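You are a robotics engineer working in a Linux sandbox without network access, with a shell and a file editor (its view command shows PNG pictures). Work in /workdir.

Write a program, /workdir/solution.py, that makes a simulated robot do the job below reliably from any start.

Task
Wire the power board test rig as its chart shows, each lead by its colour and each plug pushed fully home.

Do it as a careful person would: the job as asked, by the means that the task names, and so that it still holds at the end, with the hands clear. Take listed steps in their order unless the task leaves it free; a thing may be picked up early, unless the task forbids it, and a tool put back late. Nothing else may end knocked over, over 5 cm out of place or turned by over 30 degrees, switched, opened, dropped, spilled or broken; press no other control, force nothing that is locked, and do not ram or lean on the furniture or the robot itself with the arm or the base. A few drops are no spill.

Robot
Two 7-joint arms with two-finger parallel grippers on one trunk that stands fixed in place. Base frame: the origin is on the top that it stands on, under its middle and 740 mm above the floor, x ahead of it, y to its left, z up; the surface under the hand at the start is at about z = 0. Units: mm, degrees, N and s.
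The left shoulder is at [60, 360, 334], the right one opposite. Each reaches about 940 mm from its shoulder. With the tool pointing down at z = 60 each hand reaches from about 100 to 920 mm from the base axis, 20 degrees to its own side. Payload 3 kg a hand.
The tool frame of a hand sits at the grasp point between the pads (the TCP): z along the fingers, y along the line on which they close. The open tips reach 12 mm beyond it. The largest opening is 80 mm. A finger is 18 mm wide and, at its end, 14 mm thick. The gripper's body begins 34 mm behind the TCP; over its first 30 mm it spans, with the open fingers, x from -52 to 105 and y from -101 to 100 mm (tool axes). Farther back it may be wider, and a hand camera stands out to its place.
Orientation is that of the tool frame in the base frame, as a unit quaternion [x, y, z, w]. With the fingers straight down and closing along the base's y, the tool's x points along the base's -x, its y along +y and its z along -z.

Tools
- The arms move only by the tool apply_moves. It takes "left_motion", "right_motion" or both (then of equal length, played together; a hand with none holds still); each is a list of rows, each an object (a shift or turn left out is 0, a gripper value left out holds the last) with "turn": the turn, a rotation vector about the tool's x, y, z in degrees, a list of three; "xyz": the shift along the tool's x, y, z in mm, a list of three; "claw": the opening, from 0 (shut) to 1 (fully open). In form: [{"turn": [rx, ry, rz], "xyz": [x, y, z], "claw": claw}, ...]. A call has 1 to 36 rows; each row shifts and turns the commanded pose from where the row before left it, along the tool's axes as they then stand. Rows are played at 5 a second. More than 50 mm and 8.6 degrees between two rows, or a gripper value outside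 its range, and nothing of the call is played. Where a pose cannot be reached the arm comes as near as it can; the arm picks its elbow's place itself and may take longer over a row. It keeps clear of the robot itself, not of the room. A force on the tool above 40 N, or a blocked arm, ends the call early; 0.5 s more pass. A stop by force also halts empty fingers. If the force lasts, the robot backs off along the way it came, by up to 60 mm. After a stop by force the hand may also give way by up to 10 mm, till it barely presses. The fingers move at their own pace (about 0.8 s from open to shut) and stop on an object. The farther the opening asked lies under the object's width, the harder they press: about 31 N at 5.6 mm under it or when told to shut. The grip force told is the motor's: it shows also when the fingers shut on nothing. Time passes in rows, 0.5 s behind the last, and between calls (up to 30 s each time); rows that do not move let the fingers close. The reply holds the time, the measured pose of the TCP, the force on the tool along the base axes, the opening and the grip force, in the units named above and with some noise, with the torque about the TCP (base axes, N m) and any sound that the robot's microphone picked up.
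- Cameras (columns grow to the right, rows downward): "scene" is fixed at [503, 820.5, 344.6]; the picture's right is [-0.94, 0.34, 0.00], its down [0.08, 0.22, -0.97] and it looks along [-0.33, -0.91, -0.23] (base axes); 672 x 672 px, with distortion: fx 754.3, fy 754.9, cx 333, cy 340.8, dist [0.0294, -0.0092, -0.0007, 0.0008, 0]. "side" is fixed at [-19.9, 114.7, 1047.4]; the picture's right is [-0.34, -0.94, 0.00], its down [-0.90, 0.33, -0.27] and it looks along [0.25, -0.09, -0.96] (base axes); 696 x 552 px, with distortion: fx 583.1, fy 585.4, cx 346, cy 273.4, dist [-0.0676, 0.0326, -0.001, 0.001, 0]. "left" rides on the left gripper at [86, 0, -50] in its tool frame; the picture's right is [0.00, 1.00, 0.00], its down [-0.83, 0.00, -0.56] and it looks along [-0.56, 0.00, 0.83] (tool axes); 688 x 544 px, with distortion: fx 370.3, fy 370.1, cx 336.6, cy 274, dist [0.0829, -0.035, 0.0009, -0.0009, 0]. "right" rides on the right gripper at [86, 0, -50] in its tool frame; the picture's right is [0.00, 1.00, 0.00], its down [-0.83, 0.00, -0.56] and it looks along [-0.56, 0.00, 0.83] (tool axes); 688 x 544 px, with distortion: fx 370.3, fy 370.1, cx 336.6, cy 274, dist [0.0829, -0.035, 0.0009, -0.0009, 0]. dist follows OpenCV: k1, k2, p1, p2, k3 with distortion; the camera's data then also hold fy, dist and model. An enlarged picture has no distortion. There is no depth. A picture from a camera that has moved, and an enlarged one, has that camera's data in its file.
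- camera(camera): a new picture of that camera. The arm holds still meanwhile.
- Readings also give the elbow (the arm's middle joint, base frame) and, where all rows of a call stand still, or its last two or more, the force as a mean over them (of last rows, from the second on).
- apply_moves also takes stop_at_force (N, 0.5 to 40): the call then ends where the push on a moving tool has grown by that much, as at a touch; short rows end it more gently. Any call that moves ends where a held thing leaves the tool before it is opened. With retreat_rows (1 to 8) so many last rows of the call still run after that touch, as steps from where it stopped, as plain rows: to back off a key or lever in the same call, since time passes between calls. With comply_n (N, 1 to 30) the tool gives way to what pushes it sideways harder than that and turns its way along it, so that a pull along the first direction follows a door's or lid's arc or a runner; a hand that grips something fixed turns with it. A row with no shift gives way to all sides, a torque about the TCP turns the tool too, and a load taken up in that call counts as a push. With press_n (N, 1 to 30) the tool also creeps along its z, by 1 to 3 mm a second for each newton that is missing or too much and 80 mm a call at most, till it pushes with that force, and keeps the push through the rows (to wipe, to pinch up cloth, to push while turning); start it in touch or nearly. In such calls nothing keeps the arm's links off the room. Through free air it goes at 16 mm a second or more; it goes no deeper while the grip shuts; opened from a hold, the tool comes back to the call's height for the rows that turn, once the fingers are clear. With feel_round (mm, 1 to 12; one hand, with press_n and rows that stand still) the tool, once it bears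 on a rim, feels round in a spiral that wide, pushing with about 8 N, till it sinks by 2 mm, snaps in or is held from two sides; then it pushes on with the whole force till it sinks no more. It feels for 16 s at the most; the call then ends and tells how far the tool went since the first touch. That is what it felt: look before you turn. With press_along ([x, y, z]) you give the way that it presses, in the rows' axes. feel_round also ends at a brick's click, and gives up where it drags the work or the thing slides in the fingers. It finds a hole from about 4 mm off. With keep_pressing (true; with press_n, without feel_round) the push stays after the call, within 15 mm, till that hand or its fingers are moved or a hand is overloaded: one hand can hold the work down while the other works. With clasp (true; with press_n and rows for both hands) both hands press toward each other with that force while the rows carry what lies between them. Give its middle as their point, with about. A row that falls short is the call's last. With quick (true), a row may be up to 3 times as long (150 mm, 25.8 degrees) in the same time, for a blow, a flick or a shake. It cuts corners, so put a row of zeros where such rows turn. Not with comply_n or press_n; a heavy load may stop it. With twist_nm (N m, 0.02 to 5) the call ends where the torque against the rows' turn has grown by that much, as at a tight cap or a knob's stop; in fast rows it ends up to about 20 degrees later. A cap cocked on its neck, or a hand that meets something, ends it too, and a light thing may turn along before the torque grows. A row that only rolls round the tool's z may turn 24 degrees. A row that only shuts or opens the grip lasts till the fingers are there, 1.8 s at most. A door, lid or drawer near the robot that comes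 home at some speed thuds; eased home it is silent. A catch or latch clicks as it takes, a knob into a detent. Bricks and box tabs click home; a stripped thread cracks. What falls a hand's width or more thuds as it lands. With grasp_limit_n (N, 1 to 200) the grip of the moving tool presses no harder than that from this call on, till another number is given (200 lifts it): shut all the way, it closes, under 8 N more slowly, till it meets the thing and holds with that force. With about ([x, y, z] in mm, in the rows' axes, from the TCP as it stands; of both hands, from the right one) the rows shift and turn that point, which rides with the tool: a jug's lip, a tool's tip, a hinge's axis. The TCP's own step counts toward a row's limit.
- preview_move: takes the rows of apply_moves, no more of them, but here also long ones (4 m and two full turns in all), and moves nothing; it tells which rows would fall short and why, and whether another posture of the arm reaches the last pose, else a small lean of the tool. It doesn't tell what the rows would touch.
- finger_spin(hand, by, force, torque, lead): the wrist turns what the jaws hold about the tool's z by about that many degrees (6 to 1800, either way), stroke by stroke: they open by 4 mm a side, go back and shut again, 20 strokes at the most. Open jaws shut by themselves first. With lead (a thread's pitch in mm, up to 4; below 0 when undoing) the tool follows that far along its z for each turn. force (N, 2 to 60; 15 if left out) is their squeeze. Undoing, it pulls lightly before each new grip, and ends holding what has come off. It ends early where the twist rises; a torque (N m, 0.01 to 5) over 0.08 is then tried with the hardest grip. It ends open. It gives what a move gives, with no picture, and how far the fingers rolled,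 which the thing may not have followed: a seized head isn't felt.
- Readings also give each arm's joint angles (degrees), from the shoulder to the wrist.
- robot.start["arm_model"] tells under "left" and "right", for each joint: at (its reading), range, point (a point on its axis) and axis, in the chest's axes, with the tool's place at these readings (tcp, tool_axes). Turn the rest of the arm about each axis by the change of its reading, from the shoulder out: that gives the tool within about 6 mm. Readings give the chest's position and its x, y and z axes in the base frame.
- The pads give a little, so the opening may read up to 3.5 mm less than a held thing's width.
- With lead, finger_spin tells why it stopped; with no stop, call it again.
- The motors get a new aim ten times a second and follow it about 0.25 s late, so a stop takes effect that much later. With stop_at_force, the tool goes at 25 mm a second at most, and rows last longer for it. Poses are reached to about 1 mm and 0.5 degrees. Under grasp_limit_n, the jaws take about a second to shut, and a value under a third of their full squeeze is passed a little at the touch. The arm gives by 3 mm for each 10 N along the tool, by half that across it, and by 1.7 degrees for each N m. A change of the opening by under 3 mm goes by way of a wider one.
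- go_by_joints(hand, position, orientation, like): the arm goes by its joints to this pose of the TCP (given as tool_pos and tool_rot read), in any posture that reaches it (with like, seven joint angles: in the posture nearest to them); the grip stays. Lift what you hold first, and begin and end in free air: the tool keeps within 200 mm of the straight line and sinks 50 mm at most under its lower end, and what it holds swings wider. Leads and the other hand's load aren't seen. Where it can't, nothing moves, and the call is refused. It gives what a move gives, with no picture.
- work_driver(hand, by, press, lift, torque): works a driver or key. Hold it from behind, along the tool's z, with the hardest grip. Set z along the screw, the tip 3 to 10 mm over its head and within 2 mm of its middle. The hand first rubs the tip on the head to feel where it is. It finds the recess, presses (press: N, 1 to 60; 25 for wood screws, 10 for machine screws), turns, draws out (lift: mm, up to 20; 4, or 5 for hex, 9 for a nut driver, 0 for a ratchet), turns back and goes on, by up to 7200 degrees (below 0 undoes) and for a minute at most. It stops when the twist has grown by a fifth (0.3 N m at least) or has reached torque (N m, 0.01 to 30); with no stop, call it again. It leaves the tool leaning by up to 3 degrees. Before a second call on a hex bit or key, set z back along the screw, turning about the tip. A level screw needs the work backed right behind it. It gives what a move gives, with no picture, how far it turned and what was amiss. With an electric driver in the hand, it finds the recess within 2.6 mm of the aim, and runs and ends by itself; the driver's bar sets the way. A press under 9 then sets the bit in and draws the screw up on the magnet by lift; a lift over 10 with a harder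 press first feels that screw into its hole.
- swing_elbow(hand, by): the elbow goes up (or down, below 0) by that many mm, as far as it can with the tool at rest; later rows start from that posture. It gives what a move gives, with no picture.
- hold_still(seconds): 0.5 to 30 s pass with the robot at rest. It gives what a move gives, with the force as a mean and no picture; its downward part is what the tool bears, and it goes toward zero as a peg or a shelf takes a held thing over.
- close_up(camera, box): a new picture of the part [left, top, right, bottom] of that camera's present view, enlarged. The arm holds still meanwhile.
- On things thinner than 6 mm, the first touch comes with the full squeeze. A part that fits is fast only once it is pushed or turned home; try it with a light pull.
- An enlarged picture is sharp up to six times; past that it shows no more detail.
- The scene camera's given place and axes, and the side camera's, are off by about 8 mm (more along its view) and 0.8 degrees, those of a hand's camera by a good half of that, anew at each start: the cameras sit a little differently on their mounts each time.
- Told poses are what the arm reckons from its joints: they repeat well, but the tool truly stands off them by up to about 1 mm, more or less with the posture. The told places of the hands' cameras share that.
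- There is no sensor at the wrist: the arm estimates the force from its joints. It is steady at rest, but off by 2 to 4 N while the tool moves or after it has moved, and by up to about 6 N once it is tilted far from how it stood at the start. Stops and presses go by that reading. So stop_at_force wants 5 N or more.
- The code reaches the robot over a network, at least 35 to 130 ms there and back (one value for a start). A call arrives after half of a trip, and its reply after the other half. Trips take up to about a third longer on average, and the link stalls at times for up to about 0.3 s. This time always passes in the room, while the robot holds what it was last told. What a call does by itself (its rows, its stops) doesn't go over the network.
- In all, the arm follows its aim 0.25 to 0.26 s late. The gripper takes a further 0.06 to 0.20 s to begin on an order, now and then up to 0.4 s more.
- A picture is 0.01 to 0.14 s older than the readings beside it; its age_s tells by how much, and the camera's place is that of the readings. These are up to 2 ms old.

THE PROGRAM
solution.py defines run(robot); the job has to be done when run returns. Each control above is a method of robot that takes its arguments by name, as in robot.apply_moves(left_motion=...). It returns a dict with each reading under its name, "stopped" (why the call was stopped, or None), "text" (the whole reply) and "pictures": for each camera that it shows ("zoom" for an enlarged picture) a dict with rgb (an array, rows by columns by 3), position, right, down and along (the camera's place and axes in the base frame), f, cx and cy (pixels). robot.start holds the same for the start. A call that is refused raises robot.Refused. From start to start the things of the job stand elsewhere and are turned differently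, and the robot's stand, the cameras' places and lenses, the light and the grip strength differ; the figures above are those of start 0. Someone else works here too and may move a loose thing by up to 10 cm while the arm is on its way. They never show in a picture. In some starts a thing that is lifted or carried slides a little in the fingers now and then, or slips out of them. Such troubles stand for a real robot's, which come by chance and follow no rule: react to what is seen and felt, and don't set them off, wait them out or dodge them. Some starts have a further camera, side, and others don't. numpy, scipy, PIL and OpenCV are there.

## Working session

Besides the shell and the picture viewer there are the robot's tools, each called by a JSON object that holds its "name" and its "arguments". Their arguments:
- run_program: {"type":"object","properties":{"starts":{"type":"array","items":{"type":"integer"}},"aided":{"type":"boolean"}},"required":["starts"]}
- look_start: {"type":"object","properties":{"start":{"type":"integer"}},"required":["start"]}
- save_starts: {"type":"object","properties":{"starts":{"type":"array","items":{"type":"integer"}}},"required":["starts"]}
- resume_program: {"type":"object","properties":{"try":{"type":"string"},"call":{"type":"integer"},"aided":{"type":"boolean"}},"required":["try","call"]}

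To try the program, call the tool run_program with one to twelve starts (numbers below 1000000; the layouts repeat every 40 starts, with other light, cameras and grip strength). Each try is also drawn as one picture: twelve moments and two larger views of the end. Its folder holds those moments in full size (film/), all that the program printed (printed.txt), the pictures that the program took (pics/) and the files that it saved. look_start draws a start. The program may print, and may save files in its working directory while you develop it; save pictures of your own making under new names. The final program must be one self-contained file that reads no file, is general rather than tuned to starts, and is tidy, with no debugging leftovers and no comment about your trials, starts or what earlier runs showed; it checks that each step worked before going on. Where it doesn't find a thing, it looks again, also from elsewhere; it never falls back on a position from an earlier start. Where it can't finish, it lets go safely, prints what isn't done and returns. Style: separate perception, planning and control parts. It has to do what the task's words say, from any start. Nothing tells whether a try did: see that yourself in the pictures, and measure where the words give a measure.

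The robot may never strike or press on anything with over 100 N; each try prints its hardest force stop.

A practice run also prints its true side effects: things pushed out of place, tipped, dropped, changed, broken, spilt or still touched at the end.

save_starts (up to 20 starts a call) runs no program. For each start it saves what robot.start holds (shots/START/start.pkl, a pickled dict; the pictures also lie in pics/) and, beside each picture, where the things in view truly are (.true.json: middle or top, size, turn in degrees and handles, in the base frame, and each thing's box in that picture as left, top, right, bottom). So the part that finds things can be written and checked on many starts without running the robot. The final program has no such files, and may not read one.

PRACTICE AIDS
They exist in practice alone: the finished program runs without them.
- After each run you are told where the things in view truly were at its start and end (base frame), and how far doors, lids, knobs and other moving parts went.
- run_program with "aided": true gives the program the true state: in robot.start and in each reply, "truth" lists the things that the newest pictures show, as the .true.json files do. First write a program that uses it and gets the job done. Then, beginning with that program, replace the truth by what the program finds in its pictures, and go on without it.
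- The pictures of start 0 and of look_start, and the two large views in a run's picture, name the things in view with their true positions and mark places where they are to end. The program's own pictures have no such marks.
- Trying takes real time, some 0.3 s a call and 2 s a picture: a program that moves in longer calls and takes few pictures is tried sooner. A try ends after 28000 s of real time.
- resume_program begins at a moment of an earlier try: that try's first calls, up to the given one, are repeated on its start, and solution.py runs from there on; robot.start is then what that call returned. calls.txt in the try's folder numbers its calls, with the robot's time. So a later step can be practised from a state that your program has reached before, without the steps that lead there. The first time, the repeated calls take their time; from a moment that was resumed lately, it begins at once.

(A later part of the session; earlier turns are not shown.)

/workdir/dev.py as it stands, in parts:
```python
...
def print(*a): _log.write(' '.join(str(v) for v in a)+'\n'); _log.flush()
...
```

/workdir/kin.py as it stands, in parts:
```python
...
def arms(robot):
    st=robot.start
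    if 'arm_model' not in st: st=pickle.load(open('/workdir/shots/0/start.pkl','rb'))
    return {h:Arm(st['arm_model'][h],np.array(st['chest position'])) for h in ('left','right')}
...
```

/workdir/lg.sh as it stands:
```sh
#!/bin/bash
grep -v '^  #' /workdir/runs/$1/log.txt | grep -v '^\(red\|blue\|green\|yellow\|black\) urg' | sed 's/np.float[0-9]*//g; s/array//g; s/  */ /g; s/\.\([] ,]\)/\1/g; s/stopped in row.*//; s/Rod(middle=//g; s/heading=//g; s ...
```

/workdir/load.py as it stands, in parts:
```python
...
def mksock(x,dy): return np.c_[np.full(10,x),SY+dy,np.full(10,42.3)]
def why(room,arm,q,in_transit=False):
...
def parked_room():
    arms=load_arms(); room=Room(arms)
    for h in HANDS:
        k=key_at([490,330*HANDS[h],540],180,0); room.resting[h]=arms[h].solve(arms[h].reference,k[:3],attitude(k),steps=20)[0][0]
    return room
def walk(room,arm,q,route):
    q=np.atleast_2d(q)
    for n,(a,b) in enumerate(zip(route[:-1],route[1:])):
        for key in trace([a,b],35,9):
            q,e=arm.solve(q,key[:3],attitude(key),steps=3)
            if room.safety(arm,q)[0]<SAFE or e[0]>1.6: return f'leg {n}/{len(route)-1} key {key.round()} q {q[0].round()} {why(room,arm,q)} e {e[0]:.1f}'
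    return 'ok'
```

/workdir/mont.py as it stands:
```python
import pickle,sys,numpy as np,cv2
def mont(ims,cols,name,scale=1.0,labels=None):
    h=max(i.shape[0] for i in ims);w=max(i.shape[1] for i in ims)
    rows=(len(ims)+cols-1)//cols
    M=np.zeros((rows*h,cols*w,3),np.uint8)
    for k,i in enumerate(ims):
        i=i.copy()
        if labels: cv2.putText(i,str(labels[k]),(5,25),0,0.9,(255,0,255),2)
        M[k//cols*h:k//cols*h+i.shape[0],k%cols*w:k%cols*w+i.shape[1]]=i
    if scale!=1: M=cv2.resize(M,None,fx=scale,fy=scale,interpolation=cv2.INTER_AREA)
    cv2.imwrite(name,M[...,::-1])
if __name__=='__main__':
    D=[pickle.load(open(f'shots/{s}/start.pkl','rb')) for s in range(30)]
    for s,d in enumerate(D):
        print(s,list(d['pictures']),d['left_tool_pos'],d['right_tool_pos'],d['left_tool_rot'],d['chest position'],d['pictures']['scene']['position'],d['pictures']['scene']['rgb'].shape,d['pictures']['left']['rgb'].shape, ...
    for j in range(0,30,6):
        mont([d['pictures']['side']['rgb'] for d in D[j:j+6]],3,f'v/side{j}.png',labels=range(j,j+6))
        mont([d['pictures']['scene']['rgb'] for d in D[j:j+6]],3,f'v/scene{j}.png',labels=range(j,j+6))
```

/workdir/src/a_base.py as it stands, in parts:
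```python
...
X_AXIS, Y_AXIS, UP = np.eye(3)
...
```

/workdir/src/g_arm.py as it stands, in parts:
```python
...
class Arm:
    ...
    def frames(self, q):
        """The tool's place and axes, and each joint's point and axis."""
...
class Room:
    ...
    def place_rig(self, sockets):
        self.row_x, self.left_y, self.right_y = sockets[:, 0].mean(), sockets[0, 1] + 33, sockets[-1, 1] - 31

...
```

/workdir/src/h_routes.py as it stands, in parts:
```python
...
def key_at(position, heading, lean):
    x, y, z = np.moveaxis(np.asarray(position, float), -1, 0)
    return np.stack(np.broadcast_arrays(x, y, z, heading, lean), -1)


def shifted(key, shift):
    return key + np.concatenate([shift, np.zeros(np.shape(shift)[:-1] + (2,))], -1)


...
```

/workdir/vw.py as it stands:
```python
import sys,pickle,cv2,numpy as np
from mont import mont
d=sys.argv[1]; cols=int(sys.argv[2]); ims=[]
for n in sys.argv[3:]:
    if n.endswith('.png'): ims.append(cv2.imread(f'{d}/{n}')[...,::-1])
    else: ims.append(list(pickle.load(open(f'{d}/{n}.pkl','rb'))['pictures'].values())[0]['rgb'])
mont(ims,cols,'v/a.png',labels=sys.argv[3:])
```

```bash
cd /workdir && sed -n '/^collar 687/,/^collar 790/p' runs/023_start12/log.txt | cut -c1-190 | sed 's/  */ /g' | head -90
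```

```text
collar 687 [357. 110. 42.] True
 #688 apply r 1 [206.2, 110.5, 258.1] q [124 -7 -49 136 -21 48 90] F [1.7, -1.3, 2.3] w 20.0 t 1362.6
 #689 go_by r 0 [327.4, 110.5, 224.9] q [102 11 -44 124 16 52 48] F [0.5, 0.5, 0.6] w 20.0 t 1364.3
 #690 apply r 24 {'stop_at_force': 18.0} [356.6, 110.7, 70.0] q [ 88 32 -31 121 36 39 32] F [-1.8, -0.1, 0.4] w 20.0 t 1372.3
 #691 apply r 1 [356.5, 110.7, 70.1] q [ 88 32 -31 121 36 39 32] F [-1.5, 0.2, 0.4] w 17.0 t 1373.6
 #692 apply r 1 {'stop_at_force': 18.0} [356.5, 110.7, 70.1] q [ 88 32 -31 121 36 39 32] F [-1.5, 0.4, 0.3] w 17.0 t 1374.3
 #693 apply r 2 {'grasp_limit_n': 200.0} [356.8, 110.7, 70.2] q [ 88 32 -31 121 36 39 32] F [-0.8, 0.0, -0.1] w 0.0 t 1375.7
push [-0.2 0.2 0.1] 0.0 False
CHECKPOINT 693 [0, 1, 3, 4, 5, 6, 7, 8, 9] t 1375.7 cpu 48
 #694 apply l 1 [489.9, 329.8, 539.8] q [-89 52 130 107 -39 108 41] F [0.4, -1.4, -0.6] w 20.0 t 1376.5
 #695 go_by l 0 [489.9, 329.8, 539.8] q [-89 52 130 107 -39 108 41] F [0.3, -1.1, -0.4] w 20.0 t 1377.3
 #696 apply r 1 [356.8, 110.8, 70.3] q [ 88 32 -31 121 36 39 32] F [-0.6, 0.4, 0.1] w 19.7 t 1378.2
 #697 apply r 11 {'stop_at_force': 10} [357.3, 110.8, 224.6] q [ 96 14 -41 121 18 54 44] F [1.4, 0.8, -2.2] w 20.0 t 1385.0
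 #698 go_by r 0 [294.7, 149.9, 290.0] q [ 92 21 -42 103 39 88 39] F [0.2, -0.6, -0.7] w 20.0 t 1386.6
 #699 camera right
 #700 go_by r 0 [294.8, -180.7, 289.3] q [ 40 -22 -12 147 12 86 26] F [1.3, 0.8, -1.2] w 20.0 t 1388.9
 #701 camera right
 #702 apply r 1 [295.0, -180.3, 289.4] q [ 40 -22 -12 147 12 86 26] F [0.9, 0.5, -0.9] w 20.0 t 1389.8
 #703 go_by r 0 [490.0, -330.5, 539.6] q [ 32 -24 -22 110 -8 92 12] F [1.5, 2.3, -0.1] w 20.0 t 1391.6
red urg 3.00 [([332.0, 143.0], 20)] plug right m 0.61/0.55 plug [332. 143.] s 2 at [ 309. 134. 15. -160. 10.] to [ 289. 111. 79. -180. -10.]
DO 703 red plug right m 0.61/0.55 plug [332. 143.] s 2 at [ 309. 134. 15. -160. 10.] to [ 289. 111. 79. -180. -10.]
 #704 apply r 1 [490.0, -330.0, 539.3] q [ 32 -24 -22 110 -8 92 12] F [1.4, 2.3, 0.1] w 17.0 t 1393.6
 #705 go_by r 0 [468.2, -74.5, 410.0] q [ 6 -17 29 126 0 63 22] F [2.1, 0.7, 1.4] w 17.0 t 1395.8
 #706 go_by r 0 [336.5, 59.5, 224.9] q [-22 -11 81 141 8 34 32] F [-0.4, 0.9, 1.1] w 17.0 t 1398.2
 #707 camera right
 #708 apply r 3 [308.8, 134.6, 225.2] q [-47 -17 112 130 14 38 36] F [0.5, -1.9, 0.4] w 17.0 t 1399.6
 #709 apply r 9 {'stop_at_force': 18.0} [310.1, 134.4, 98.9] q [-68 -31 136 130 34 24 23] F [-0.7, 3.6, 2.3] w 17.0 t 1405.2
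 #710 camera right
fit [329.7 141.3 5.5] [95.7 29.1 0. ] 0.68 (array([-1. , 0.2, -0.5]), 0.9, 89)
 #711 apply r 10 {'stop_at_force': 14} [306.0, 134.2, 32.8] q [-74 -40 145 126 43 19 20] F [1.0, 2.0, 1.8] w 17.0 t 1408.8
 #712 apply r 7 {'stop_at_force': 14} [306.9, 134.9, 16.1] q [-76 -42 147 125 44 18 19] F [0.0, 2.2, 8.8] w 17.0 t 1410.8
 #713 apply r 2 {'grasp_limit_n': 200.0} [306.8, 135.0, 16.2] q [-76 -42 147 125 45 18 20] F [1.0, 2.7, 7.4] w 11.1 t 1412.0
 #714 apply r 5 {'stop_at_force': 18.0} [306.4, 134.6, 64.3] q [-70 -36 140 128 38 22 24] F [0.4, 2.0, -0.8] w 10.8 t 1414.5
 #715 apply r 6 {'stop_at_force': 18.0} [265.7, 106.3, 79.9] q [-72 -29 139 130 43 39 31] F [0.4, 1.8, -0.2] w 10.8 t 1417.4
 #716 apply r 2 {'stop_at_force': 18.0} [264.4, 91.5, 85.3] q [-65 -26 136 137 36 27 32] F [1.5, 2.9, 1.0] w 10.8 t 1418.7
 #717 apply r 4 {'stop_at_force': 18.0} [289.5, 110.4, 79.6] q [-76 -31 140 126 44 43 31] F [0.9, 0.8, -0.2] w 10.8 t 1420.5
 #718 apply r 4 {'stop_at_force': 18.0} [290.8, 110.7, 44.8] q [-80 -35 144 125 48 40 27] F [0.7, 1.2, 1.3] w 10.8 t 1422.5
 #719 apply r 18 {'stop_at_force': 5} [305.2, 110.7, 43.7] q [-81 -36 144 123 48 42 26] F [0.5, 0.5, 0.4] w 10.8 stopped in row 14 (right hand): the force on the tool changed by as much
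slid -2.7
 #720 apply r 2 {'grasp_limit_n': 10.0} [305.2, 110.7, 43.7] q [-81 -36 144 123 48 42 26] F [0.8, 0.4, 0.5] w 11.1 t 1426.7
 #721 apply r 29 [342.6, 109.9, 82.5] q [-82 -34 138 120 44 47 27] F [-2.0, 0.3, -1.3] w 11.1 t 1433.1
 #722 apply r 2 {'grasp_limit_n': 200.0} [343.1, 109.5, 82.7] q [-82 -34 139 121 44 47 26] F [-2.7, 0.2, -0.6] w 10.8 t 1434.1
 #723 apply r 10 {'stop_at_force': 18.0} [366.7, 110.6, 96.0] q [-85 -35 138 117 43 52 26] F [0.9, -0.6, 0.6] w 10.8 t 1436.8
 #724 apply r 3 {'press_n': 20, 'feel_round': 6} [362.7, 111.1, 76.3] q [-85 -38 139 116 45 52 24] F [-2.4, 0.1, 2.7] w 10.8 stopped in row 3 (right hand): it sank and bears again, or i
insert [-4. 0.7 -0.4] False
 #725 apply r 1 [362.8, 111.2, 76.3] q [-85 -38 139 116 45 52 24] F [-1.4, 1.6, 1.1] w 16.7 t 1445.9
 #726 apply r 3 {'stop_at_force': 18.0} [357.1, 110.4, 70.4] q [-81 -37 138 120 46 44 25] F [0.0, 0.8, 2.6] w 16.7 t 1447.1
 #727 apply r 2 {'grasp_limit_n': 200.0} [357.6, 110.1, 70.5] q [-81 -37 138 120 46 44 25] F [-1.3, 0.5, 2.0] w 11.1 t 1448.5
 #728 apply r 11 {'stop_at_force': 24} [357.8, 111.0, 66.6] q [-80 -38 137 119 46 44 26] F [-2.2, -1.6, 5.1] w 11.1 stopped in row 11 (right hand): the force on the tool changed by as m
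push [ 0.8 0.5 -3.5] 11.1 False
 #729 apply l 1 [489.9, 329.8, 539.9] q [-89 52 130 107 -39 108 41] F [-0.1, 0.1, 0.0] w 20.0 t 1452.0
 #730 go_by l 0 [489.9, 329.8, 539.9] q [-89 52 130 107 -39 108 41] F [-0.1, 0.4, -0.1] w 20.0 t 1452.8
 #731 apply r 1 [357.8, 110.9, 66.2] q [-80 -38 138 120 46 44 25] F [-0.5, 2.5, 3.2] w 19.7 t 1454.2
 #732 apply r 11 {'stop_at_force': 10} [356.9, 110.1, 94.8] q [-77 -35 134 121 44 46 26] F [0.1, -0.7, 1.4] w 20.0 stopped in row 3 (right hand): the force on the tool changed by as muc
 #733 apply r 5 {'stop_at_force': 18.0} [322.1, 110.4, 95.1] q [-72 -33 133 124 44 44 29] F [1.4, 2.0, 2.1] w 20.0 t 1458.4
 #734 apply r 9 {'stop_at_force': 10} [323.1, 111.6, 220.8] q [-60 -17 118 125 26 53 41] F [3.7, 6.2, -3.7] w 19.2 stopped in row 9 (right hand): the force on the tool changed by as muc
 #735 apply r 5 {'stop_at_force': 18.0} [288.5, 111.6, 208.8] q [-55 -15 117 128 24 50 45] F [6.0, 7.4, -5.6] w 18.4 t 1466.5
 #736 apply r 2 {'stop_at_force': 10} [289.6, 114.9, 219.5] q [-53 -14 115 128 23 50 46] F [7.2, 10.2, -8.5] w 17.8 stopped in row 2 (right hand): the force on the tool changed by as mu
 #737 apply r 5 {'stop_at_force': 18.0} [256.8, 115.6, 207.4] q [-49 -13 114 131 22 47 50] F [13.0, 15.8, -10.7] w 16.7 t 1470.1
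 #738 apply r 2 {'stop_at_force': 10} [260.8, 118.2, 216.3] q [-47 -11 113 131 20 47 50] F [10.6, 13.9, -11.5] w 17.0 stopped in row 2 (right hand): the force on the tool changed by as 
 #739 apply r 5 {'stop_at_force': 18.0} [229.6, 119.2, 203.8] q [-43 -11 112 134 19 44 54] F [22.8, 22.0, -18.0] w 15.1 t 1473.6
 #740 go_by r 0 [231.8, 116.4, 203.1] q [-32 -16 103 135 20 42 55] F [17.7, 16.6, -13.0] w 13.2 stopped (right hand): the force on the tool passed its limit at 47 N (the readings are f
STOP 740 stopped (right hand): the force on the tool passed its limit at 47 N (the readings are from after th
SETBACK 740 look_from>travel_to>travel the right hand was stopped (right hand): the force on the tool passed its limit at 47 N (the readings are from after the stop); the commanded pose is n
 #741 go_by r 0 [237.0, 116.4, 228.2] q [-22 -16 92 134 19 44 56] F [-0.2, -1.2, -0.3] w 10.8 pop, thud stopped (right hand): the force on the tool passed its limit at 42 N (the readin
HEARD 741 pop, thud
STOP 741 stopped (right hand): the force on the tool passed its limit at 42 N (the readings are from after th
SETBACK 741 look_from>travel_to>travel the right hand was stopped (right hand): the force on the tool passed its limit at 42 N (the readings are from after the stop); the commanded pose is n
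 #742 go_by r 0 [263.1, 110.3, 288.4] q [-18 -15 80 127 22 60 50] F [-0.5, 0.4, 1.2] w 10.8 t 1477.4
 #743 camera right
 #744 close_up right
collar 744 [357. 110. 42.] True
 #745 apply r 1 [263.0, 110.3, 288.3] q [-18 -15 81 127 22 60 50] F [-0.7, 0.3, 1.3] w 20.0 t 1478.6
 #746 go_by r 0 [327.2, 110.6, 225.4] q [-53 -23 109 123 33 57 36] F [0.9, 0.2, 2.1] w 20.0 t 1480.4
 #747 apply r 24 {'stop_at_force': 18.0} [356.6, 110.2, 69.6] q [-74 -42 130 119 53 48 22] F [-0.7, 0.8, 0.5] w 20.0 t 1488.3
 #748 apply r 1 [356.5, 110.2, 69.6] q [-74 -42 130 119 53 48 22] F [-0.4, 0.9, 0.7] w 17.0 t 1489.6
 #749 apply r 1 {'stop_at_force': 18.0} [357.4, 110.1, 70.6] q [-74 -42 130 119 53 48 22] F [-1.1, 1.4, -0.3] w 17.0 t 1490.4
 #750 apply r 2 {'grasp_limit_n': 200.0} [357.2, 110.1, 70.7] q [-74 -42 130 119 53 48 22] F [0.2, 0.6, 0.0] w 0.0 t 1491.5
push [ 0.2 -0.4 0.6] 0.0 False
CHECKPOINT 750 [0, 1, 3, 4, 5, 6, 7, 8, 9] t 1491.5 cpu 50
 #751 apply l 1 [489.9, 329.8, 539.8] q [-89 52 130 107 -39 108 41] F [-0.4, -2.7, -0.6] w 20.0 t 1492.3
 #752 go_by l 0 [489.9, 329.8, 539.8] q [-89 52 130 107 -39 108 41] F [-0.3, -2.5, -0.7] w 20.0 t 1493.1
 #753 apply r 1 [357.2, 110.1, 70.7] q [-74 -42 130 119 53 48 22] F [0.2, 0.5, 0.1] w 19.7 t 1494.3
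 #754 apply r 11 {'stop_at_force': 10} [356.6, 109.8, 225.0] q [-59 -26 112 120 35 59 33] F [0.3, -0.3, -1.7] w 20.0 t 1501.0
 #755 go_by r 0 [295.2, 149.7, 289.4] q [-70 -32 115 102 50 97 32] F [-0.2, -1.2, 0.7] w 20.0 t 1502.7
 #756 camera right
 #757 go_by r 0 [294.9, -179.9, 290.0] q [-32 -37 54 144 33 99 0] F [-0.2, 0.8, 0.2] w 20.0 t 1505.3
 #758 camera right
 #759 apply r 1 [295.1, -179.8, 290.0] q [-32 -37 54 144 33 99 0] F [-0.2, 0.7, 0.4] w 20.0 t 1506.1
 #760 go_by r 0 [490.0, -330.4, 540.1] q [-56 -33 42 109 22 96 -17] F [-0.1, 1.5, 0.8] w 20.0 t 1507.9
```

```bash
cd /workdir && cat > tr.py <<'E'
import sys,glob,pickle,re,numpy as np
d,c,a,b=sys.argv[1],sys.argv[2],int(sys.argv[3]),int(sys.argv[4]); last=None
for n in sorted(int(re.findall(r'p(\d+)\.pkl',f)[0]) for f in glob.glob(f'runs/{d}/p*.pkl')):
    if a<=n<=b:
        T=pickle.load(open(f'runs/{d}/p{n}.pkl','rb')).get('truth',[]); T=T if isinstance(T,list) else T['things']
        s=sorted(([int(v) for v in t['centre']],t['tilt']) for t in T if t['name']==c+' banana plug')
        if s!=last and s: print(n,*s)
        last=s
E
python3 tr.py 023_start12 red 560 1000; sed -n '/^DO 6[0-9][0-9]/,$p' runs/023_start12/log.txt | grep -v '^  #\|urg\|^collar.*False\|^CHECK' | sed 's/  */ /g' | cut -c1-150
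```

```text
569 ([58, 160, 6], 90) ([136, -134, 6], 90)
591 ([136, -136, 6], 90) ([171, 162, 6], 90)
626 ([192, 70, 6], 90) ([358, 232, 49], 0)
686 ([324, 139, 6], 90) ([358, 232, 49], 1)
699 ([324, 139, 6], 89) ([358, 232, 49], 1)
743 ([27, -19, 6], 90) ([191, 37, 6], 90)
789 ([176, 14, 12], 109) ([358, 110, 49], 0)
890 ([247, 233, 6], 90) ([358, 110, 49], 0)
934 ([358, 110, 49], 0) ([358, 232, 49], 1)
DO 630 red plug left m 0.76/0.75 plug [185. 62.] s 2 at [200. 79. 13. 50. 0.] to [287. 111. 71. 180. -10.]
fit [186.3 66.9 5.5] [-63.7 -77.1 -0. ] 0.72 (array([-1.3, 2.3, -0.5]), 0.4, 90)
noroom [201. 84. 13. 50. 0.] [-49. 17. 99. 168. -50. 23. -32.]
noroom [201. 84. 13. 50. 0.] [-49. 17. 99. 168. -50. 23. -32.]
noroom [202. 85. 15. 50. 10.] [-49. 17. 99. 168. -50. 23. -32.]
noroom [200. 83. 15. 50. -10.] [-49. 17. 99. 168. -50. 23. -32.]
SETBACK 638 plug_in>pick_up>roomy_grasp the left hand has too little room there
DO 650 red plug right m 0.48/0.25 plug [184. 65.] s 2 at [198. 81. 15. 50. -10.] to [ 287. 111. 66. -180. -10.]
fit [186.8 66.1 5.5] [-64. -76.8 -0. ] 0.70 (array([-0.7, 1.5, -0.5]), 0.2, 90)
slid -0.3
insert [ 0.9 0.5 -5.3] False
push [ 0.6 0.3 -2.4] 11.1 False
collar 687 [357. 110. 42.] True
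push [-0.2 0.2 0.1] 0.0 False
DO 703 red plug right m 0.61/0.55 plug [332. 143.] s 2 at [ 309. 134. 15. -160. 10.] to [ 289. 111. 79. -180. -10.]
fit [329.7 141.3 5.5] [95.7 29.1 0. ] 0.68 (array([-1. , 0.2, -0.5]), 0.9, 89)
slid -2.7
insert [-4. 0.7 -0.4] False
push [ 0.8 0.5 -3.5] 11.1 False
STOP 740 stopped (right hand): the force on the tool passed its limit at 47 N (the readings are from after th
SETBACK 740 look_from>travel_to>travel the right hand was stopped (right hand): the force on the tool passed its limit at 47 N (the readings are from 
HEARD 741 pop, thud
STOP 741 stopped (right hand): the force on the tool passed its limit at 42 N (the readings are from after th
SETBACK 741 look_from>travel_to>travel the right hand was stopped (right hand): the force on the tool passed its limit at 42 N (the readings are from 
collar 744 [357. 110. 42.] True
push [ 0.2 -0.4 0.6] 0.0 False
DO 760 red plug left m 0.72/0.58 plug [183. 46.] s 2 at [197. 29. 13. -50. 0.] to [287. 111. 71. 180. -10.]
fit [187.6 42.1 8.7] [-66.5 74.2 8. ] 0.69 (array([ 1.3, -0.1, 2.1]), -0.1, 90)
slid -0.9
insert [-1. 0.2 -5.2] True
collar 790 [356. 233. 42.] True
push [ 0.1 -0.2 0.8] 0.0 False
DO 860 red plug right m 0.81/0.68 plug [166. 13.] s 0 at [189. 12. 13. -0. 0.] to [ 287. 233. 71. -180. -10.]
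fit [169.9 15.9 14.2] [-95.5 13.7 26.3] 0.76 (array([0.6, 0.9, 0.3]), -0.2, 109)
slid -1.4
insert [ -2.1 1.7 -18.8] False
push [0.4 0.2 0. ] 0.0 False
collar 891 [356. 233. 42.] True
push [-0.1 0.5 -0.1] 0.0 False
DO 907 red plug right m 0.65/0.78 plug [238. 235.] s 0 at [258. 228. 15. -20. -10.] to [ 286. 233. 66. -180. -10.]
fit [240. 236. 5.5] [-93.9 34.3 0. ] 0.76 (array([-0.4, 0.6, -0.5]), 1.0, 90)
slid -1.3
insert [ 0.8 -0.5 -7.3] True
The rig is wired as its chart shows.
```

```bash
cd /workdir && sed -n '/^DO 650/,/^collar 687/p' runs/023_start12/log.txt | grep '^  #' | sed -n '15,50p' | sed 's/  */ /g; s/stopped in row/SR/; s/(right hand): the force on the tool changed.*//; s/stop_at_force/sf/' | cut -c1-170; sed -n '/^DO 860/,/^collar 891/p' runs/023_start12/log.txt | grep '^  #' | sed -n '14,24p' | sed 's/  */ /g; s/stopped in row/SR/; s/(right hand): the force on the tool changed.*//; s/stop_at_force/sf/' | cut -c1-230; grep -n '^ *67[0-9]\b' runs/023_start12/calls.txt | cut -c1-200 | head -3; ls runs/023_start12/film; rm -f v/a.png; python3 vw.py runs/023_start12 2 p657 p686 p710 p743
```

```text
 #665 apply r 10 {'sf': 18.0} [287.2, 110.3, 66.9] q [101 32 -37 126 45 42 30] F [-1.0, 0.5, -1.3] w 10.8 t 1315.9
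 #666 apply r 4 {'sf': 18.0} [287.4, 110.7, 32.5] q [ 99 36 -34 124 50 39 26] F [1.0, 1.1, 1.5] w 10.8 t 1317.9
 #667 apply r 17 {'sf': 5} [299.8, 110.9, 32.1] q [ 98 37 -34 123 49 41 26] F [0.0, 0.9, 0.9] w 10.8 SR 11 
 #668 apply r 2 {'grasp_limit_n': 10.0} [299.6, 110.4, 32.9] q [ 98 37 -34 123 49 40 26] F [1.1, 0.7, 0.6] w 11.1 t 1321.7
 #669 apply r 34 [340.3, 110.4, 82.6] q [ 96 33 -39 121 42 46 28] F [-2.0, -1.3, 0.2] w 11.1 t 1329.0
 #670 apply r 2 {'grasp_limit_n': 200.0} [340.7, 110.4, 82.5] q [ 96 33 -39 121 42 46 28] F [-2.2, -1.5, 0.5] w 10.8 t 1330.0
 #671 apply r 10 {'sf': 18.0} [364.3, 110.9, 98.3] q [ 94 34 -40 117 41 51 26] F [1.0, 1.2, 0.4] w 10.8 t 1332.8
 #672 apply r 3 {'press_n': 20, 'feel_round': 6} [365.0, 111.0, 73.3] q [ 91 37 -37 115 42 52 26] F [-1.5, 0.4, 2.6] w 10.8 SR 3 (right hand): it sank and bears again, or
 #673 apply r 1 [365.2, 110.9, 73.0] q [ 90 37 -37 115 42 52 26] F [0.7, 2.0, -0.1] w 16.7 t 1338.6
 #674 apply r 3 {'sf': 18.0} [357.1, 110.5, 70.2] q [ 96 36 -38 120 42 42 28] F [1.1, 0.1, 0.4] w 16.5 t 1339.8
 #675 apply r 2 {'grasp_limit_n': 200.0} [357.2, 110.8, 70.5] q [ 96 35 -38 120 42 42 28] F [0.5, 0.3, 0.3] w 11.1 t 1340.9
 #676 apply r 11 {'sf': 24} [357.6, 110.8, 67.7] q [ 95 36 -38 120 42 42 28] F [-1.1, -0.6, 3.7] w 11.1 SR 9 
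 #677 apply l 1 [489.9, 329.7, 539.9] q [-88 53 130 107 -40 108 42] F [-0.3, -0.7, -3.0] w 20.0 t 1344.0
 #678 go_by l 0 [490.0, 330.0, 539.9] q [-89 52 130 107 -39 108 41] F [-0.3, -1.3, -2.2] w 20.0 t 1344.8
 #679 apply r 1 [357.6, 110.9, 67.8] q [ 95 36 -38 120 42 41 28] F [-0.1, 1.5, -1.2] w 19.7 t 1346.4
 #680 apply r 11 {'sf': 10} [357.1, 110.2, 95.8] q [ 97 32 -40 121 38 43 30] F [0.5, 0.1, -3.4] w 20.0 SR 3 
 #681 apply r 5 {'sf': 18.0} [324.3, 110.9, 83.5] q [100 31 -39 125 39 40 32] F [8.0, 1.9, -2.0] w 19.7 t 1350.6
 #682 apply r 10 {'sf': 10} [323.1, 110.2, 88.5] q [100 30 -39 125 38 40 33] F [-0.5, -0.1, 1.5] w 20.0 SR 2 
 #683 apply r 5 {'sf': 18.0} [287.2, 110.6, 88.1] q [103 28 -38 129 38 38 36] F [3.2, -0.5, -0.2] w 20.0 t 1353.9
 #684 apply r 10 {'sf': 10} [286.7, 109.3, 224.7] q [113 7 -51 129 14 49 53] F [1.2, 0.6, -1.5] w 20.0 t 1359.9
 #685 go_by r 0 [205.7, 110.5, 258.0] q [124 -7 -49 136 -21 48 90] F [1.8, -1.4, 2.3] w 20.0 t 1361.6
 #686 camera right
 #687 close_up right
 #874 apply r 8 {'sf': 18.0} [285.4, 232.1, 58.8] q [ 58 40 10 104 5 41 62] F [0.8, -2.6, 0.0] w 10.8 t 1681.8
 #875 apply r 4 {'sf': 18.0} [285.3, 233.1, 23.7] q [ 59 44 9 102 5 38 62] F [0.4, 0.2, 3.4] w 10.8 t 1683.7
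 #876 apply r 17 {'sf': 5} [299.1, 233.3, 23.5] q [ 58 45 9 101 4 39 62] F [0.7, -0.4, 0.9] w 10.8 SR 13 
 #877 apply r 2 {'grasp_limit_n': 10.0} [299.1, 233.3, 23.9] q [ 58 45 9 101 4 39 62] F [1.3, -0.5, 0.6] w 11.1 t 1687.8
 #878 apply r 34 [340.1, 232.7, 79.2] q [55 40 9 98 4 46 59] F [-1.0, 0.2, -0.2] w 11.1 t 1695.2
 #879 apply r 2 {'grasp_limit_n': 200.0} [340.1, 233.0, 80.3] q [55 40 9 98 4 46 59] F [-0.3, 0.5, -0.2] w 10.8 t 1696.2
 #880 apply r 10 {'sf': 18.0} [362.7, 232.6, 93.0] q [53 41 9 94 5 51 57] F [0.7, 0.7, -0.4] w 10.8 t 1698.9
 #881 apply r 3 {'press_n': 20, 'feel_round': 6} [361.0, 234.6, 55.9] q [53 45 9 93 5 48 57] F [1.9, -2.6, 1.5] w 10.8 SR 3 (right hand): the force on the tool passed its limit at 40 N (the reading t 1705.3
 #882 apply r 1 [361.0, 234.5, 55.9] q [53 45 9 93 5 48 57] F [2.0, -1.2, 0.2] w 16.7 t 1706.4
 #883 apply r 4 {'sf': 18.0} [356.9, 233.0, 70.1] q [57 42 6 97 2 44 61] F [0.7, -0.5, 0.0] w 16.7 t 1707.8
 #884 apply r 2 {'grasp_limit_n': 200.0} [356.8, 233.1, 70.2] q [57 42 6 97 2 44 61] F [0.8, -1.0, 0.1] w 0.0 t 1709.0
670:670 1330.0 s apply_moves
671:671 1332.8 s apply_moves
672:672 1337.4 s apply_moves
00_0s.png
01_51s.png
02_107s.png
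03_177s.png
04_276s.png
05_437s.png
06_673s.png
07_830s.png
08_1024s.png
09_1266s.png
10_1559s.png
11_1860s.pngTraceback (most recent call last):
  File "/workdir/vw.py", line 6, in <module>
    else: ims.append(list(pickle.load(open(f'{d}/{n}.pkl','rb'))['pictures'].values())[0]['rgb'])
                                      ~~~~^^^^^^^^^^^^^^^^^^^^^
FileNotFoundError: [Errno 2] No such file or directory: 'runs/023_start12/p657.pkl'
```

View /workdir/v/a.png

```text
The path /workdir/v/a.png does not exist. Please provide a valid path.
```

```bash
cd /workdir && ls runs/023_start12/p6[4-9]*.pkl runs/023_start12/p7[0-4]*.pkl | tr '\n' ' '; rm -f v/a.png; python3 vw.py runs/023_start12 2 p645 p686 p699 p710
```

```text
runs/023_start12/p645.pkl runs/023_start12/p648.pkl runs/023_start12/p655.pkl runs/023_start12/p658.pkl runs/023_start12/p686.pkl runs/023_start12/p687.pkl runs/023_start12/p699.pkl runs/023_start12/p701.pkl runs/023_start12/p707.pkl runs/023_start12/p710.pkl runs/023_start12/p743.pkl runs/023_start12/p744.pkl 
```

View /workdir/v/a.png

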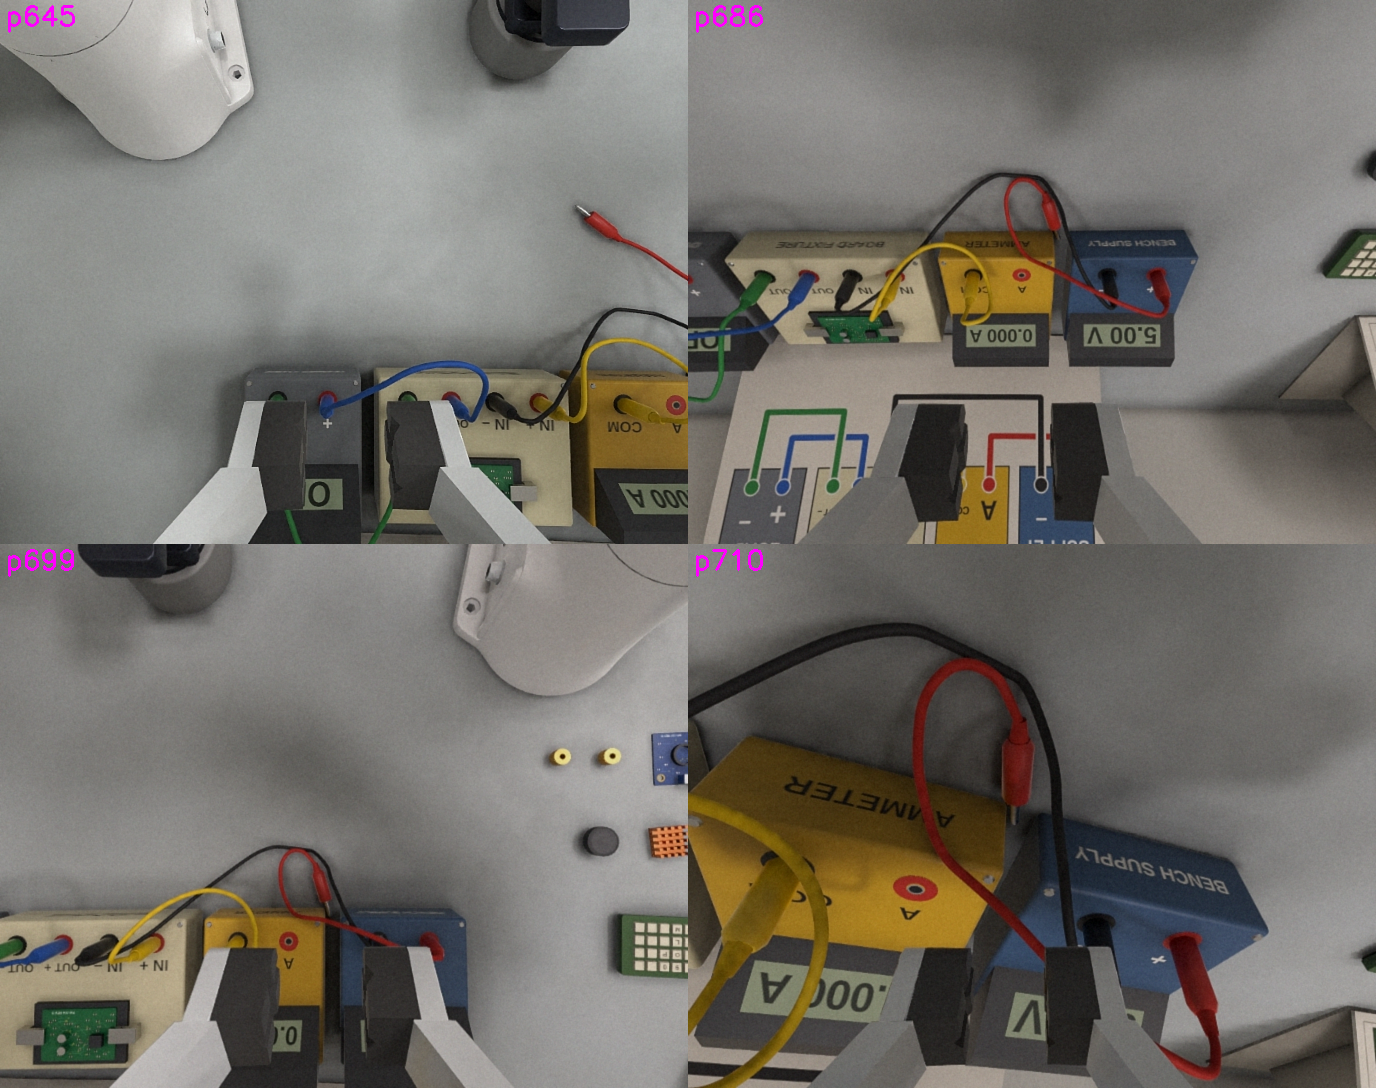

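```bash
cd /workdir && cat > t7.py <<'E'
from load import *
room=parked_room(); room.place_rig(mksock(358,0)); arm=room.arms['left']; print(arm.limits.tolist())
q=np.array([-49,17,99,168,-50,23,-32.]); at,tool=arm.frames(q)[:2]; print(at)
g=np.array([201,84,13,50,0.])
print(why(room,arm,q)); print(walk(room,arm,q,[key_at(at[0],50,0),shifted(g,60*UP),g]))
E
python3 t7.py; sed -n '/^DO 630/,/^SETBACK 638/p' runs/023_start12/log.txt | grep '^  #' | cut -c1-150;  grep -B12 'SETBACK 95' runs/023_start0/log.txt | cut -c1-150;  grep -B4 'SETBACK 392' runs/023_start0/log.txt | cut -c1-150; grep -B3 -A3 'SETBACK 396' runs/023_start8/log.txt | cut -c1-150; python3 tr.py 023_start8 green 0 999; python3 tr.py 023_start0 black 0 999; grep -A12 'DO.* green plug.* s 9' runs/023_start8/log.txt | head -1;  sed -n '/DO.* green plug.* s 9/,/^CHECK/p' runs/023_start8/log.txt | tail -8 | cut -c1-250
```

```text
[[-164.0, 164.0], [-99.0, 99.0], [-164.0, 164.0], [6.0, 174.0], [-164.0, 164.0], [-33.0, 179.0], [-209.0, 119.0]]
[[197.2   81.47  96.46]]
j4 0.60
leg 0/2 key [201.  84.  73.  50.   0.] q [-22.   8.  72. 169. -42.  12. -38.] j4 0.54 e 2.1
  #631 apply l 1  [489.9, 330.0, 539.7] q [ 32 -24 -22 111  -8  92  12] F [-0.4, -1.1, -0.7] w 17.0   t 1247.7
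  #632 go_by l 0  [420.5, 30.2, 487.9] q [ 13 -12  42 111 -35  89  18] F [1.0, -1.0, -2.0] w 17.0   t 1250.3
  #633 go_by l 0  [155.9, -187.7, 454.3] q [ -3  -2 101 112 -61  86  23] F [1.0, 2.0, -1.1] w 17.0   t 1252.8
  #634 go_by l 0  [261.3, 28.2, 224.9] q [-48  58 107 150 -59  70 -28] F [2.7, -0.3, -1.0] w 17.0   t 1255.2
  #635 camera left
  #636 apply l 3  [199.4, 79.7, 225.1] q [-58  64 117 164 -58  72 -23] F [1.7, 0.9, 0.5] w 17.0   t 1256.5
  #637 apply l 9 {'stop_at_force': 18.0} [199.3, 79.5, 97.5] q [-49  17  99 168 -50  23 -32] F [-0.5, -0.5, -1.2] w 17.0   t 1262.5
  #638 camera left
DO 87 red drag left m 0.91/0.91 plug [191.  47.] s None at [225.  84.  12.  60.   0.] to [253.  94.  18.  60.   0.]
  #88 apply l 1  [490.4, 330.2, 539.7] q [ 31 -23 -21 110  -8  92  11] F [-1.2, -0.2, 1.0] w 16.6   t 164.1
  #89 go_by l 0  [434.6, 42.5, 479.0] q [ 10 -11  43 111 -36  89  18] F [-0.4, 1.9, 2.8] w 16.6   t 166.8
  #90 go_by l 0  [193.8, -181.8, 458.4] q [ -8   2 104 112 -63  87  25] F [-1.2, 3.0, 0.3] w 16.6   t 169.4
  #91 go_by l 0  [293.9, 43.8, 225.5] q [-51  60 106 149 -61  73 -22] F [-0.1, 0.3, 1.7] w 16.6   t 171.9
  #92 camera left
  #93 apply l 3  [225.4, 83.8, 225.0] q [-60  65 115 162 -59  74 -17] F [0.1, -0.9, 1.0] w 16.6   t 173.3
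  #94 apply l 9 {'stop_at_force': 18.0} [225.2, 84.1, 96.6] q [-48  18  94 166 -50  24 -27] F [-1.7, 0.2, 1.8] w 16.6   t 179.5
  #95 camera left
rod [225.   83.8  24.7] 68 [ 0.   0.  22.5] 0.80
noroom [225.  84.  27.  68.   0.] [-48.  18.  94. 166. -50.  24. -27.]
noroom [225.  84.  27.  60.   0.] [-48.  18.  94. 166. -50.  24. -27.]
SETBACK 95 drag>roomy_grasp the left hand has too little room there
blue urg 1.06 [([328.0, 36.0], 80), ([306.0, -267.0], -120)] rake left m 0.69/0.69 plug [328.  36.] s None at [325.  22.  15. 180.  10.] to [245.  22.
DO 389 blue rake left m 0.69/0.69 plug [328.  36.] s None at [325.  22.  15. 180.  10.] to [245.  22.  15. 180.  10.]
  #390 apply l 1  [490.3, 330.2, 539.9] q [-90  51 130 107 -38 107  40] F [-0.7, 0.2, -1.0] w 17.3   t 818.2
  #391 go_by l 0  [367.3, 0.7, 312.9] q [-56  12 106 123  -5  75  40] F [0.8, 0.4, 0.1] w 17.3   t 820.1
SETBACK 392 rake>find_hold>look_closely>travel>call>call go_by_joints was refused: it found no way there; nothing moved
  #393 apply r 1  [489.7, -329.5, 539.5] q [ 34 -24 -23 110  -9  92  13] F [0.8, -0.4, 1.7] w 19.5   t 782.8
  #394 go_by r 0  [489.7, -329.5, 539.5] q [ 34 -24 -23 110  -9  92  13] F [0.7, -0.6, 1.9] w 19.5   t 783.6
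  #395 apply l 1  [207.7, -5.6, 258.5] q [  4 -54  67 152  47  60  35] F [1.2, 2.0, -2.2] w 19.5   t 784.4
SETBACK 396 look_from>travel_to>travel>call>call go_by_joints was refused: it found no way there; nothing moved
  #397 go_by l 0  [235.5, -44.3, 275.8] q [ -6 -42  69 141  42  63  35] F [-0.8, 3.7, -2.1] w 19.5   t 785.6
  #398 camera left
  #399 close_up left
5 ([261, -267, 6], 90) ([280, 37, 6], 90)
143 ([273, -291, 6], 85) ([358, -119, 49], 1)
174 ([358, -234, 51], 1) ([358, -119, 49], 0)
266 ([358, -234, 51], 0) ([358, -119, 49], 0)
301 ([358, -234, 51], 1) ([358, -119, 49], 0)
5 ([243, -170, 9], 90) ([304, 239, 6], 90)
53 ([240, -162, 7], 88) ([304, 241, 6], 90)
191 ([236, -164, 6], 89) ([304, 241, 6], 90)
221 ([245, -166, 6], 90) ([309, 241, 6], 90)
276 ([244, -167, 7], 87) ([304, 241, 6], 90)
296 ([268, -177, 7], 93) ([318, 226, 6], 90)
327 ([288, -191, 6], 90) ([317, 221, 6], 90)
352 ([235, -173, 6], 90) ([317, 225, 6], 90)
384 ([322, 246, 6], 90) ([358, -43, 49], 1)
420 ([302, 192, 6], 90) ([358, -43, 49], 1)
456 ([301, 228, 6], 90) ([358, -43, 49], 0)
499 ([358, -43, 49], 0) ([358, 188, 49], 0)
521 ([358, -43, 49], 1) ([358, 188, 49], 1)
DO 147 green plug left m 0.91/0.77 plug [ 274. -300.] s 9 at [ 270. -278.   13.  100.    0.] to [ 287. -235.   71.  180.  -10.]
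slid 1.1
  #164 apply l 2 {'grasp_limit_n': 10.0} [300.2, -235.0, 35.7] q [ 18  66  56  97 -54  56  94] F [-1.9, 1.8, -1.3] w 10.9   t 312.1
  #165 apply l 30  [338.4, -235.3, 75.5] q [ 16  64  59  94 -50  60  89] F [-2.9, 0.6, -2.4] w 11.3   t 318.6
  #166 apply l 2 {'grasp_limit_n': 200.0} [339.1, -235.4, 75.3] q [ 16  64  59  94 -50  60  89] F [-2.1, 1.9, -1.2] w 10.9   t 319.6
  #167 apply l 10 {'stop_at_force': 18.0} [361.5, -235.4, 89.9] q [ 15  64  60  91 -48  63  86] F [0.7, 3.1, -0.2] w 10.9   t 322.4
  #168 apply l 3 {'press_n': 20, 'feel_round': 6} [360.8, -234.4, 70.7] q [ 16  65  58  90 -48  62  85] F [-2.1, 2.4, -4.5] w 10.9 snap stopped in row 3 (left hand): it sank and bears again, or is held from two sides; the comm t 326.5
insert [-0.9  0.9 -0.2] True
CHECKPOINT 168 [1, 5, 7, 9] t 326.5 cpu 13
```

```bash
cd /workdir && for s in 0 3 7 8 12; do echo $s $(grep "stop_at_force': 10}" runs/023_start$s/log.txt | grep stopped | awk '{print $1}'); done; sed -n '/^DO 4[0-4][0-9] black plug/,/^collar 457/p' runs/023_start0/log.txt | sed 's/  */ /g; s/stopped in row/SR/; s/(right hand): the force on the tool changed.*//; s/stop_at_force/sf/' | cut -c1-200 | grep -v 'go_by\|camera' | head -40; ./lg.sh 023_start12 150 | sed -n '/^DO 10[0-9]/,/^DO 30[0-9]/p' | grep -v CHECK;  ./lg.sh 023_start7 150 | grep -B2 -A3 SETB
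```

```text
0 #452
3
7 #358
8
12 #680 #682 #732 #734 #736 #738
DO 424 black plug right m 0.98/0.56 plug [306. 202.] s 1 at [ 296. 184. 15. -120. -10.] to [ 286. 188. 66. -180. -10.]
 #425 apply r 1 [490.0, -329.9, 539.7] q [ -1 -22 4 110 2 91 2] F [-0.3, -0.1, 1.0] w 17.2 t 878.5
 #429 apply r 3 [295.5, 183.8, 225.8] q [105 26 -43 106 19 66 -6] F [-0.5, -0.4, 1.0] w 17.2 t 884.9
 #430 apply r 9 {'sf': 18.0} [295.6, 183.8, 99.1] q [100 38 -36 108 29 54 -12] F [-0.2, 0.1, 2.0] w 17.2 t 890.5
fit [305.4 198.3 2.9] [ 37.7 86.1 -34.1] 0.41 (array([ 0.8, 0.3, -0.7]), 6.3, 90)
 #432 apply r 10 {'sf': 14} [296.7, 180.1, 33.1] q [ 97 44 -32 108 31 47 -20] F [-0.1, 1.2, 1.5] w 17.2 t 894.5
 #433 apply r 7 {'sf': 14} [297.8, 179.4, 14.5] q [ 96 47 -31 106 33 47 -21] F [0.1, 0.8, 2.0] w 17.2 t 896.6
 #434 apply r 2 {'grasp_limit_n': 200.0} [297.8, 179.4, 14.6] q [ 96 47 -31 106 33 47 -21] F [0.0, 1.0, 2.2] w 10.5 t 898.0
 #435 apply r 5 {'sf': 18.0} [297.3, 179.7, 64.2] q [ 98 41 -34 108 29 50 -18] F [1.0, -0.4, 0.6] w 10.5 t 900.6
 #436 apply r 4 {'sf': 18.0} [260.0, 181.4, 67.7] q [103 40 -36 111 35 51 -1] F [0.6, -0.1, 1.3] w 10.5 t 903.0
 #437 apply r 4 {'sf': 18.0} [260.2, 186.1, 71.3] q [105 40 -39 112 43 51 20] F [-0.5, -0.2, 1.3] w 10.5 t 904.5
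 #438 apply r 3 {'sf': 18.0} [285.9, 186.6, 73.0] q [104 41 -40 111 47 50 34] F [0.9, 1.2, 0.8] w 10.5 t 906.1
 #439 apply r 4 {'sf': 18.0} [284.3, 187.8, 38.9] q [102 45 -38 110 51 48 32] F [1.1, 0.8, 1.3] w 10.5 t 908.1
 #440 apply r 19 {'sf': 5} [299.0, 187.3, 37.9] q [101 46 -38 108 51 49 32] F [-0.8, -0.6, 0.9] w 10.5 SR 13 
slid -1.3
 #441 apply r 2 {'grasp_limit_n': 10.0} [299.0, 187.4, 37.8] q [101 46 -38 108 51 49 32] F [-0.5, -0.4, 1.0] w 11.1 t 912.3
 #442 apply r 29 [336.6, 186.5, 76.0] q [ 98 44 -40 106 46 53 32] F [-2.2, 0.2, -0.3] w 11.1 t 918.8
 #443 apply r 2 {'grasp_limit_n': 200.0} [336.7, 186.7, 76.8] q [ 98 44 -40 106 46 53 32] F [-0.5, 0.2, 0.0] w 10.7 t 919.8
 #444 apply r 10 {'sf': 18.0} [355.4, 187.7, 88.0] q [ 95 44 -40 102 46 58 31] F [-11.6, -2.7, -1.1] w 10.7 t 922.7
 #445 apply r 3 {'press_n': 20, 'feel_round': 6} [351.2, 187.0, 80.1] q [ 95 43 -38 105 47 52 29] F [-3.4, 0.0, 2.8] w 10.7 SR 3 (right hand): it sank and bears again, or is held from two sides; the c
insert [-9.2 -0.3 9.2] False
 #446 apply r 1 [351.3, 187.1, 78.8] q [ 95 43 -38 105 47 53 29] F [-1.4, 0.0, 0.9] w 16.6 t 932.5
 #447 apply r 3 {'sf': 18.0} [354.5, 187.9, 71.0] q [ 97 45 -40 105 44 50 33] F [-0.4, 0.3, 1.4] w 16.6 t 933.7
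 #448 apply r 2 {'grasp_limit_n': 200.0} [354.2, 188.0, 71.1] q [ 97 45 -40 105 44 50 33] F [-0.1, 0.4, 0.8] w 0.0 t 935.0
push [0.1 0.7 1. ] 0.0 False
 #449 apply l 1 [490.2, 329.8, 539.4] q [-88 53 130 107 -40 108 41] F [-0.1, 0.8, 0.4] w 20.3 t 935.8
 #451 apply r 1 [354.2, 188.0, 71.1] q [ 97 45 -40 106 44 50 33] F [0.0, 0.4, 0.9] w 20.0 t 937.7
 #452 apply r 11 {'sf': 10} [351.5, 187.0, 85.4] q [ 98 43 -40 106 42 51 33] F [-3.8, 1.2, -3.9] w 20.0 SR 3 
 #453 apply r 5 {'sf': 18.0} [319.3, 187.6, 86.7] q [101 40 -40 110 43 48 35] F [0.0, -0.5, 1.1] w 20.0 t 941.6
 #454 apply r 10 {'sf': 10} [318.9, 187.7, 225.7] q [109 27 -50 109 30 60 44] F [-0.7, -0.9, 1.1] w 20.0 t 947.9
 #457 close_up right
collar 457 [354. 187. 42.] True
DO 107 black plug left m 0.69/0.77 plug [291 -88] s 5 at [291 -65 13 90 0] to [287 -43 71 180 -10]
fit [290.2 -89.7 5.5] [ -8.4 -99.6 -0 ] 0.32 (([-0.2, -5.8, -0.5]), -3.8, 90)
SETBACK 113 plug_in>pick_up the black plug is not where it was seen
DO 124 black drag left m 0.65/0.65 plug [291 -88] s None at [292 5 12 90 0] to [278 -21 18 90 0]
rod [292.5 5 2.2] 98 [0 0 0] 0.98
SETBACK 132 drag>take_hold the fingers came down on something
DO 142 black rake left m 0.83/0.83 plug [290 -89] s None at [308 -75 13 180 0] to [280 -75 13 180 0]
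rod [290 -74.8 5.5] -90 [0 0 0] 0.95
DO 163 black drag left m 0.65/0.65 plug [262 -94] s None at [268 11 12 90 0] to [281 90 18 90 0]
rod [266.5 11.2 4.7] 90 [-1 0 2.5] 0.96
DO 183 black rake left m 0.86/0.86 plug [290 -12] s None at [308 2 13 180 0] to [267 2 13 180 0]
rod [285.7 1.2 8 ] -80 [-2 -0.3 2.5] 0.87
DO 204 black rake left m 0.66/0.66 plug [250 -14] s None at [268 0 13 180 0] to [250 0 13 180 0]
rod [251 0.2 5.5] -90 [ 1 -0 0] 1.00
DO 225 black drag right m 0.62/0.62 plug [240 -16] s None at [250 185 12 30 0] to [264 264 18 30 0]
rod [241.5 199.7 32.2] 54 [-8.5 14.7 30 ] 0.17
SETBACK 233 drag>find_hold the black lead is not where it was seen
DO 245 black drag right m 0.48/0.48 plug [244 -15] s None at [311 190 12 350 0] to [302 244 18 350 0]
rod [311.2 190 2.2] 146 [0 0 0] 0.00
SETBACK 252 drag>find_hold the black lead is not where it was seen
DO 264 black drag right m 0.55/0.55 plug [248 -16] s None at [270 200 12 30 0] to [293 219 18 30 0]
rod [271.5 197.4 44.7] 46 [ 1.5 -2.6 42.5] 0.32
SETBACK 271 drag>find_hold the black lead is not where it was seen
DO 283 black drag right m 0.58/0.58 plug [244 -16] s None at [292 206 12 0 0] to [302 260 18 0 0]
rod [292.5 199.2 52.2] -8 [ 0 -7 50] 0.21
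SETBACK 290 drag>find_hold the black lead is not where it was seen
DO 302 black drag right m 0.45/0.45 plug [248 -17] s None at [236 90 12 90 0] to [298 141 18 90 0]
DO 94 green plug left m 0.91/0.69 plug [276 121] s 7 at [ 272 99 13 -100 0] to [ 288 -120 71 -180 -10]
fit [274.7 120.1 7.7] [12.6 99 -6.1] 0.32 (([-0.2, -2.8, 2.2]), 4.7, 90)
SETBACK 101 plug_in>pick_up the green plug is not where it was seen
CHECKPOINT 101 [1, 5] t 180.1 cpu 9
DO 112 green plug left m 0.61/0.76 plug [ 232 -194] s 7 at [ 236 -171 13 80 0] to [ 288 -120 71 180 -10]
fit [ 233.5 -192.7 5.5] [-12.4 -99.2 -0 ] 0.73 (([ 0.4, -0.8, -0.5]), 5.9, 90)
```

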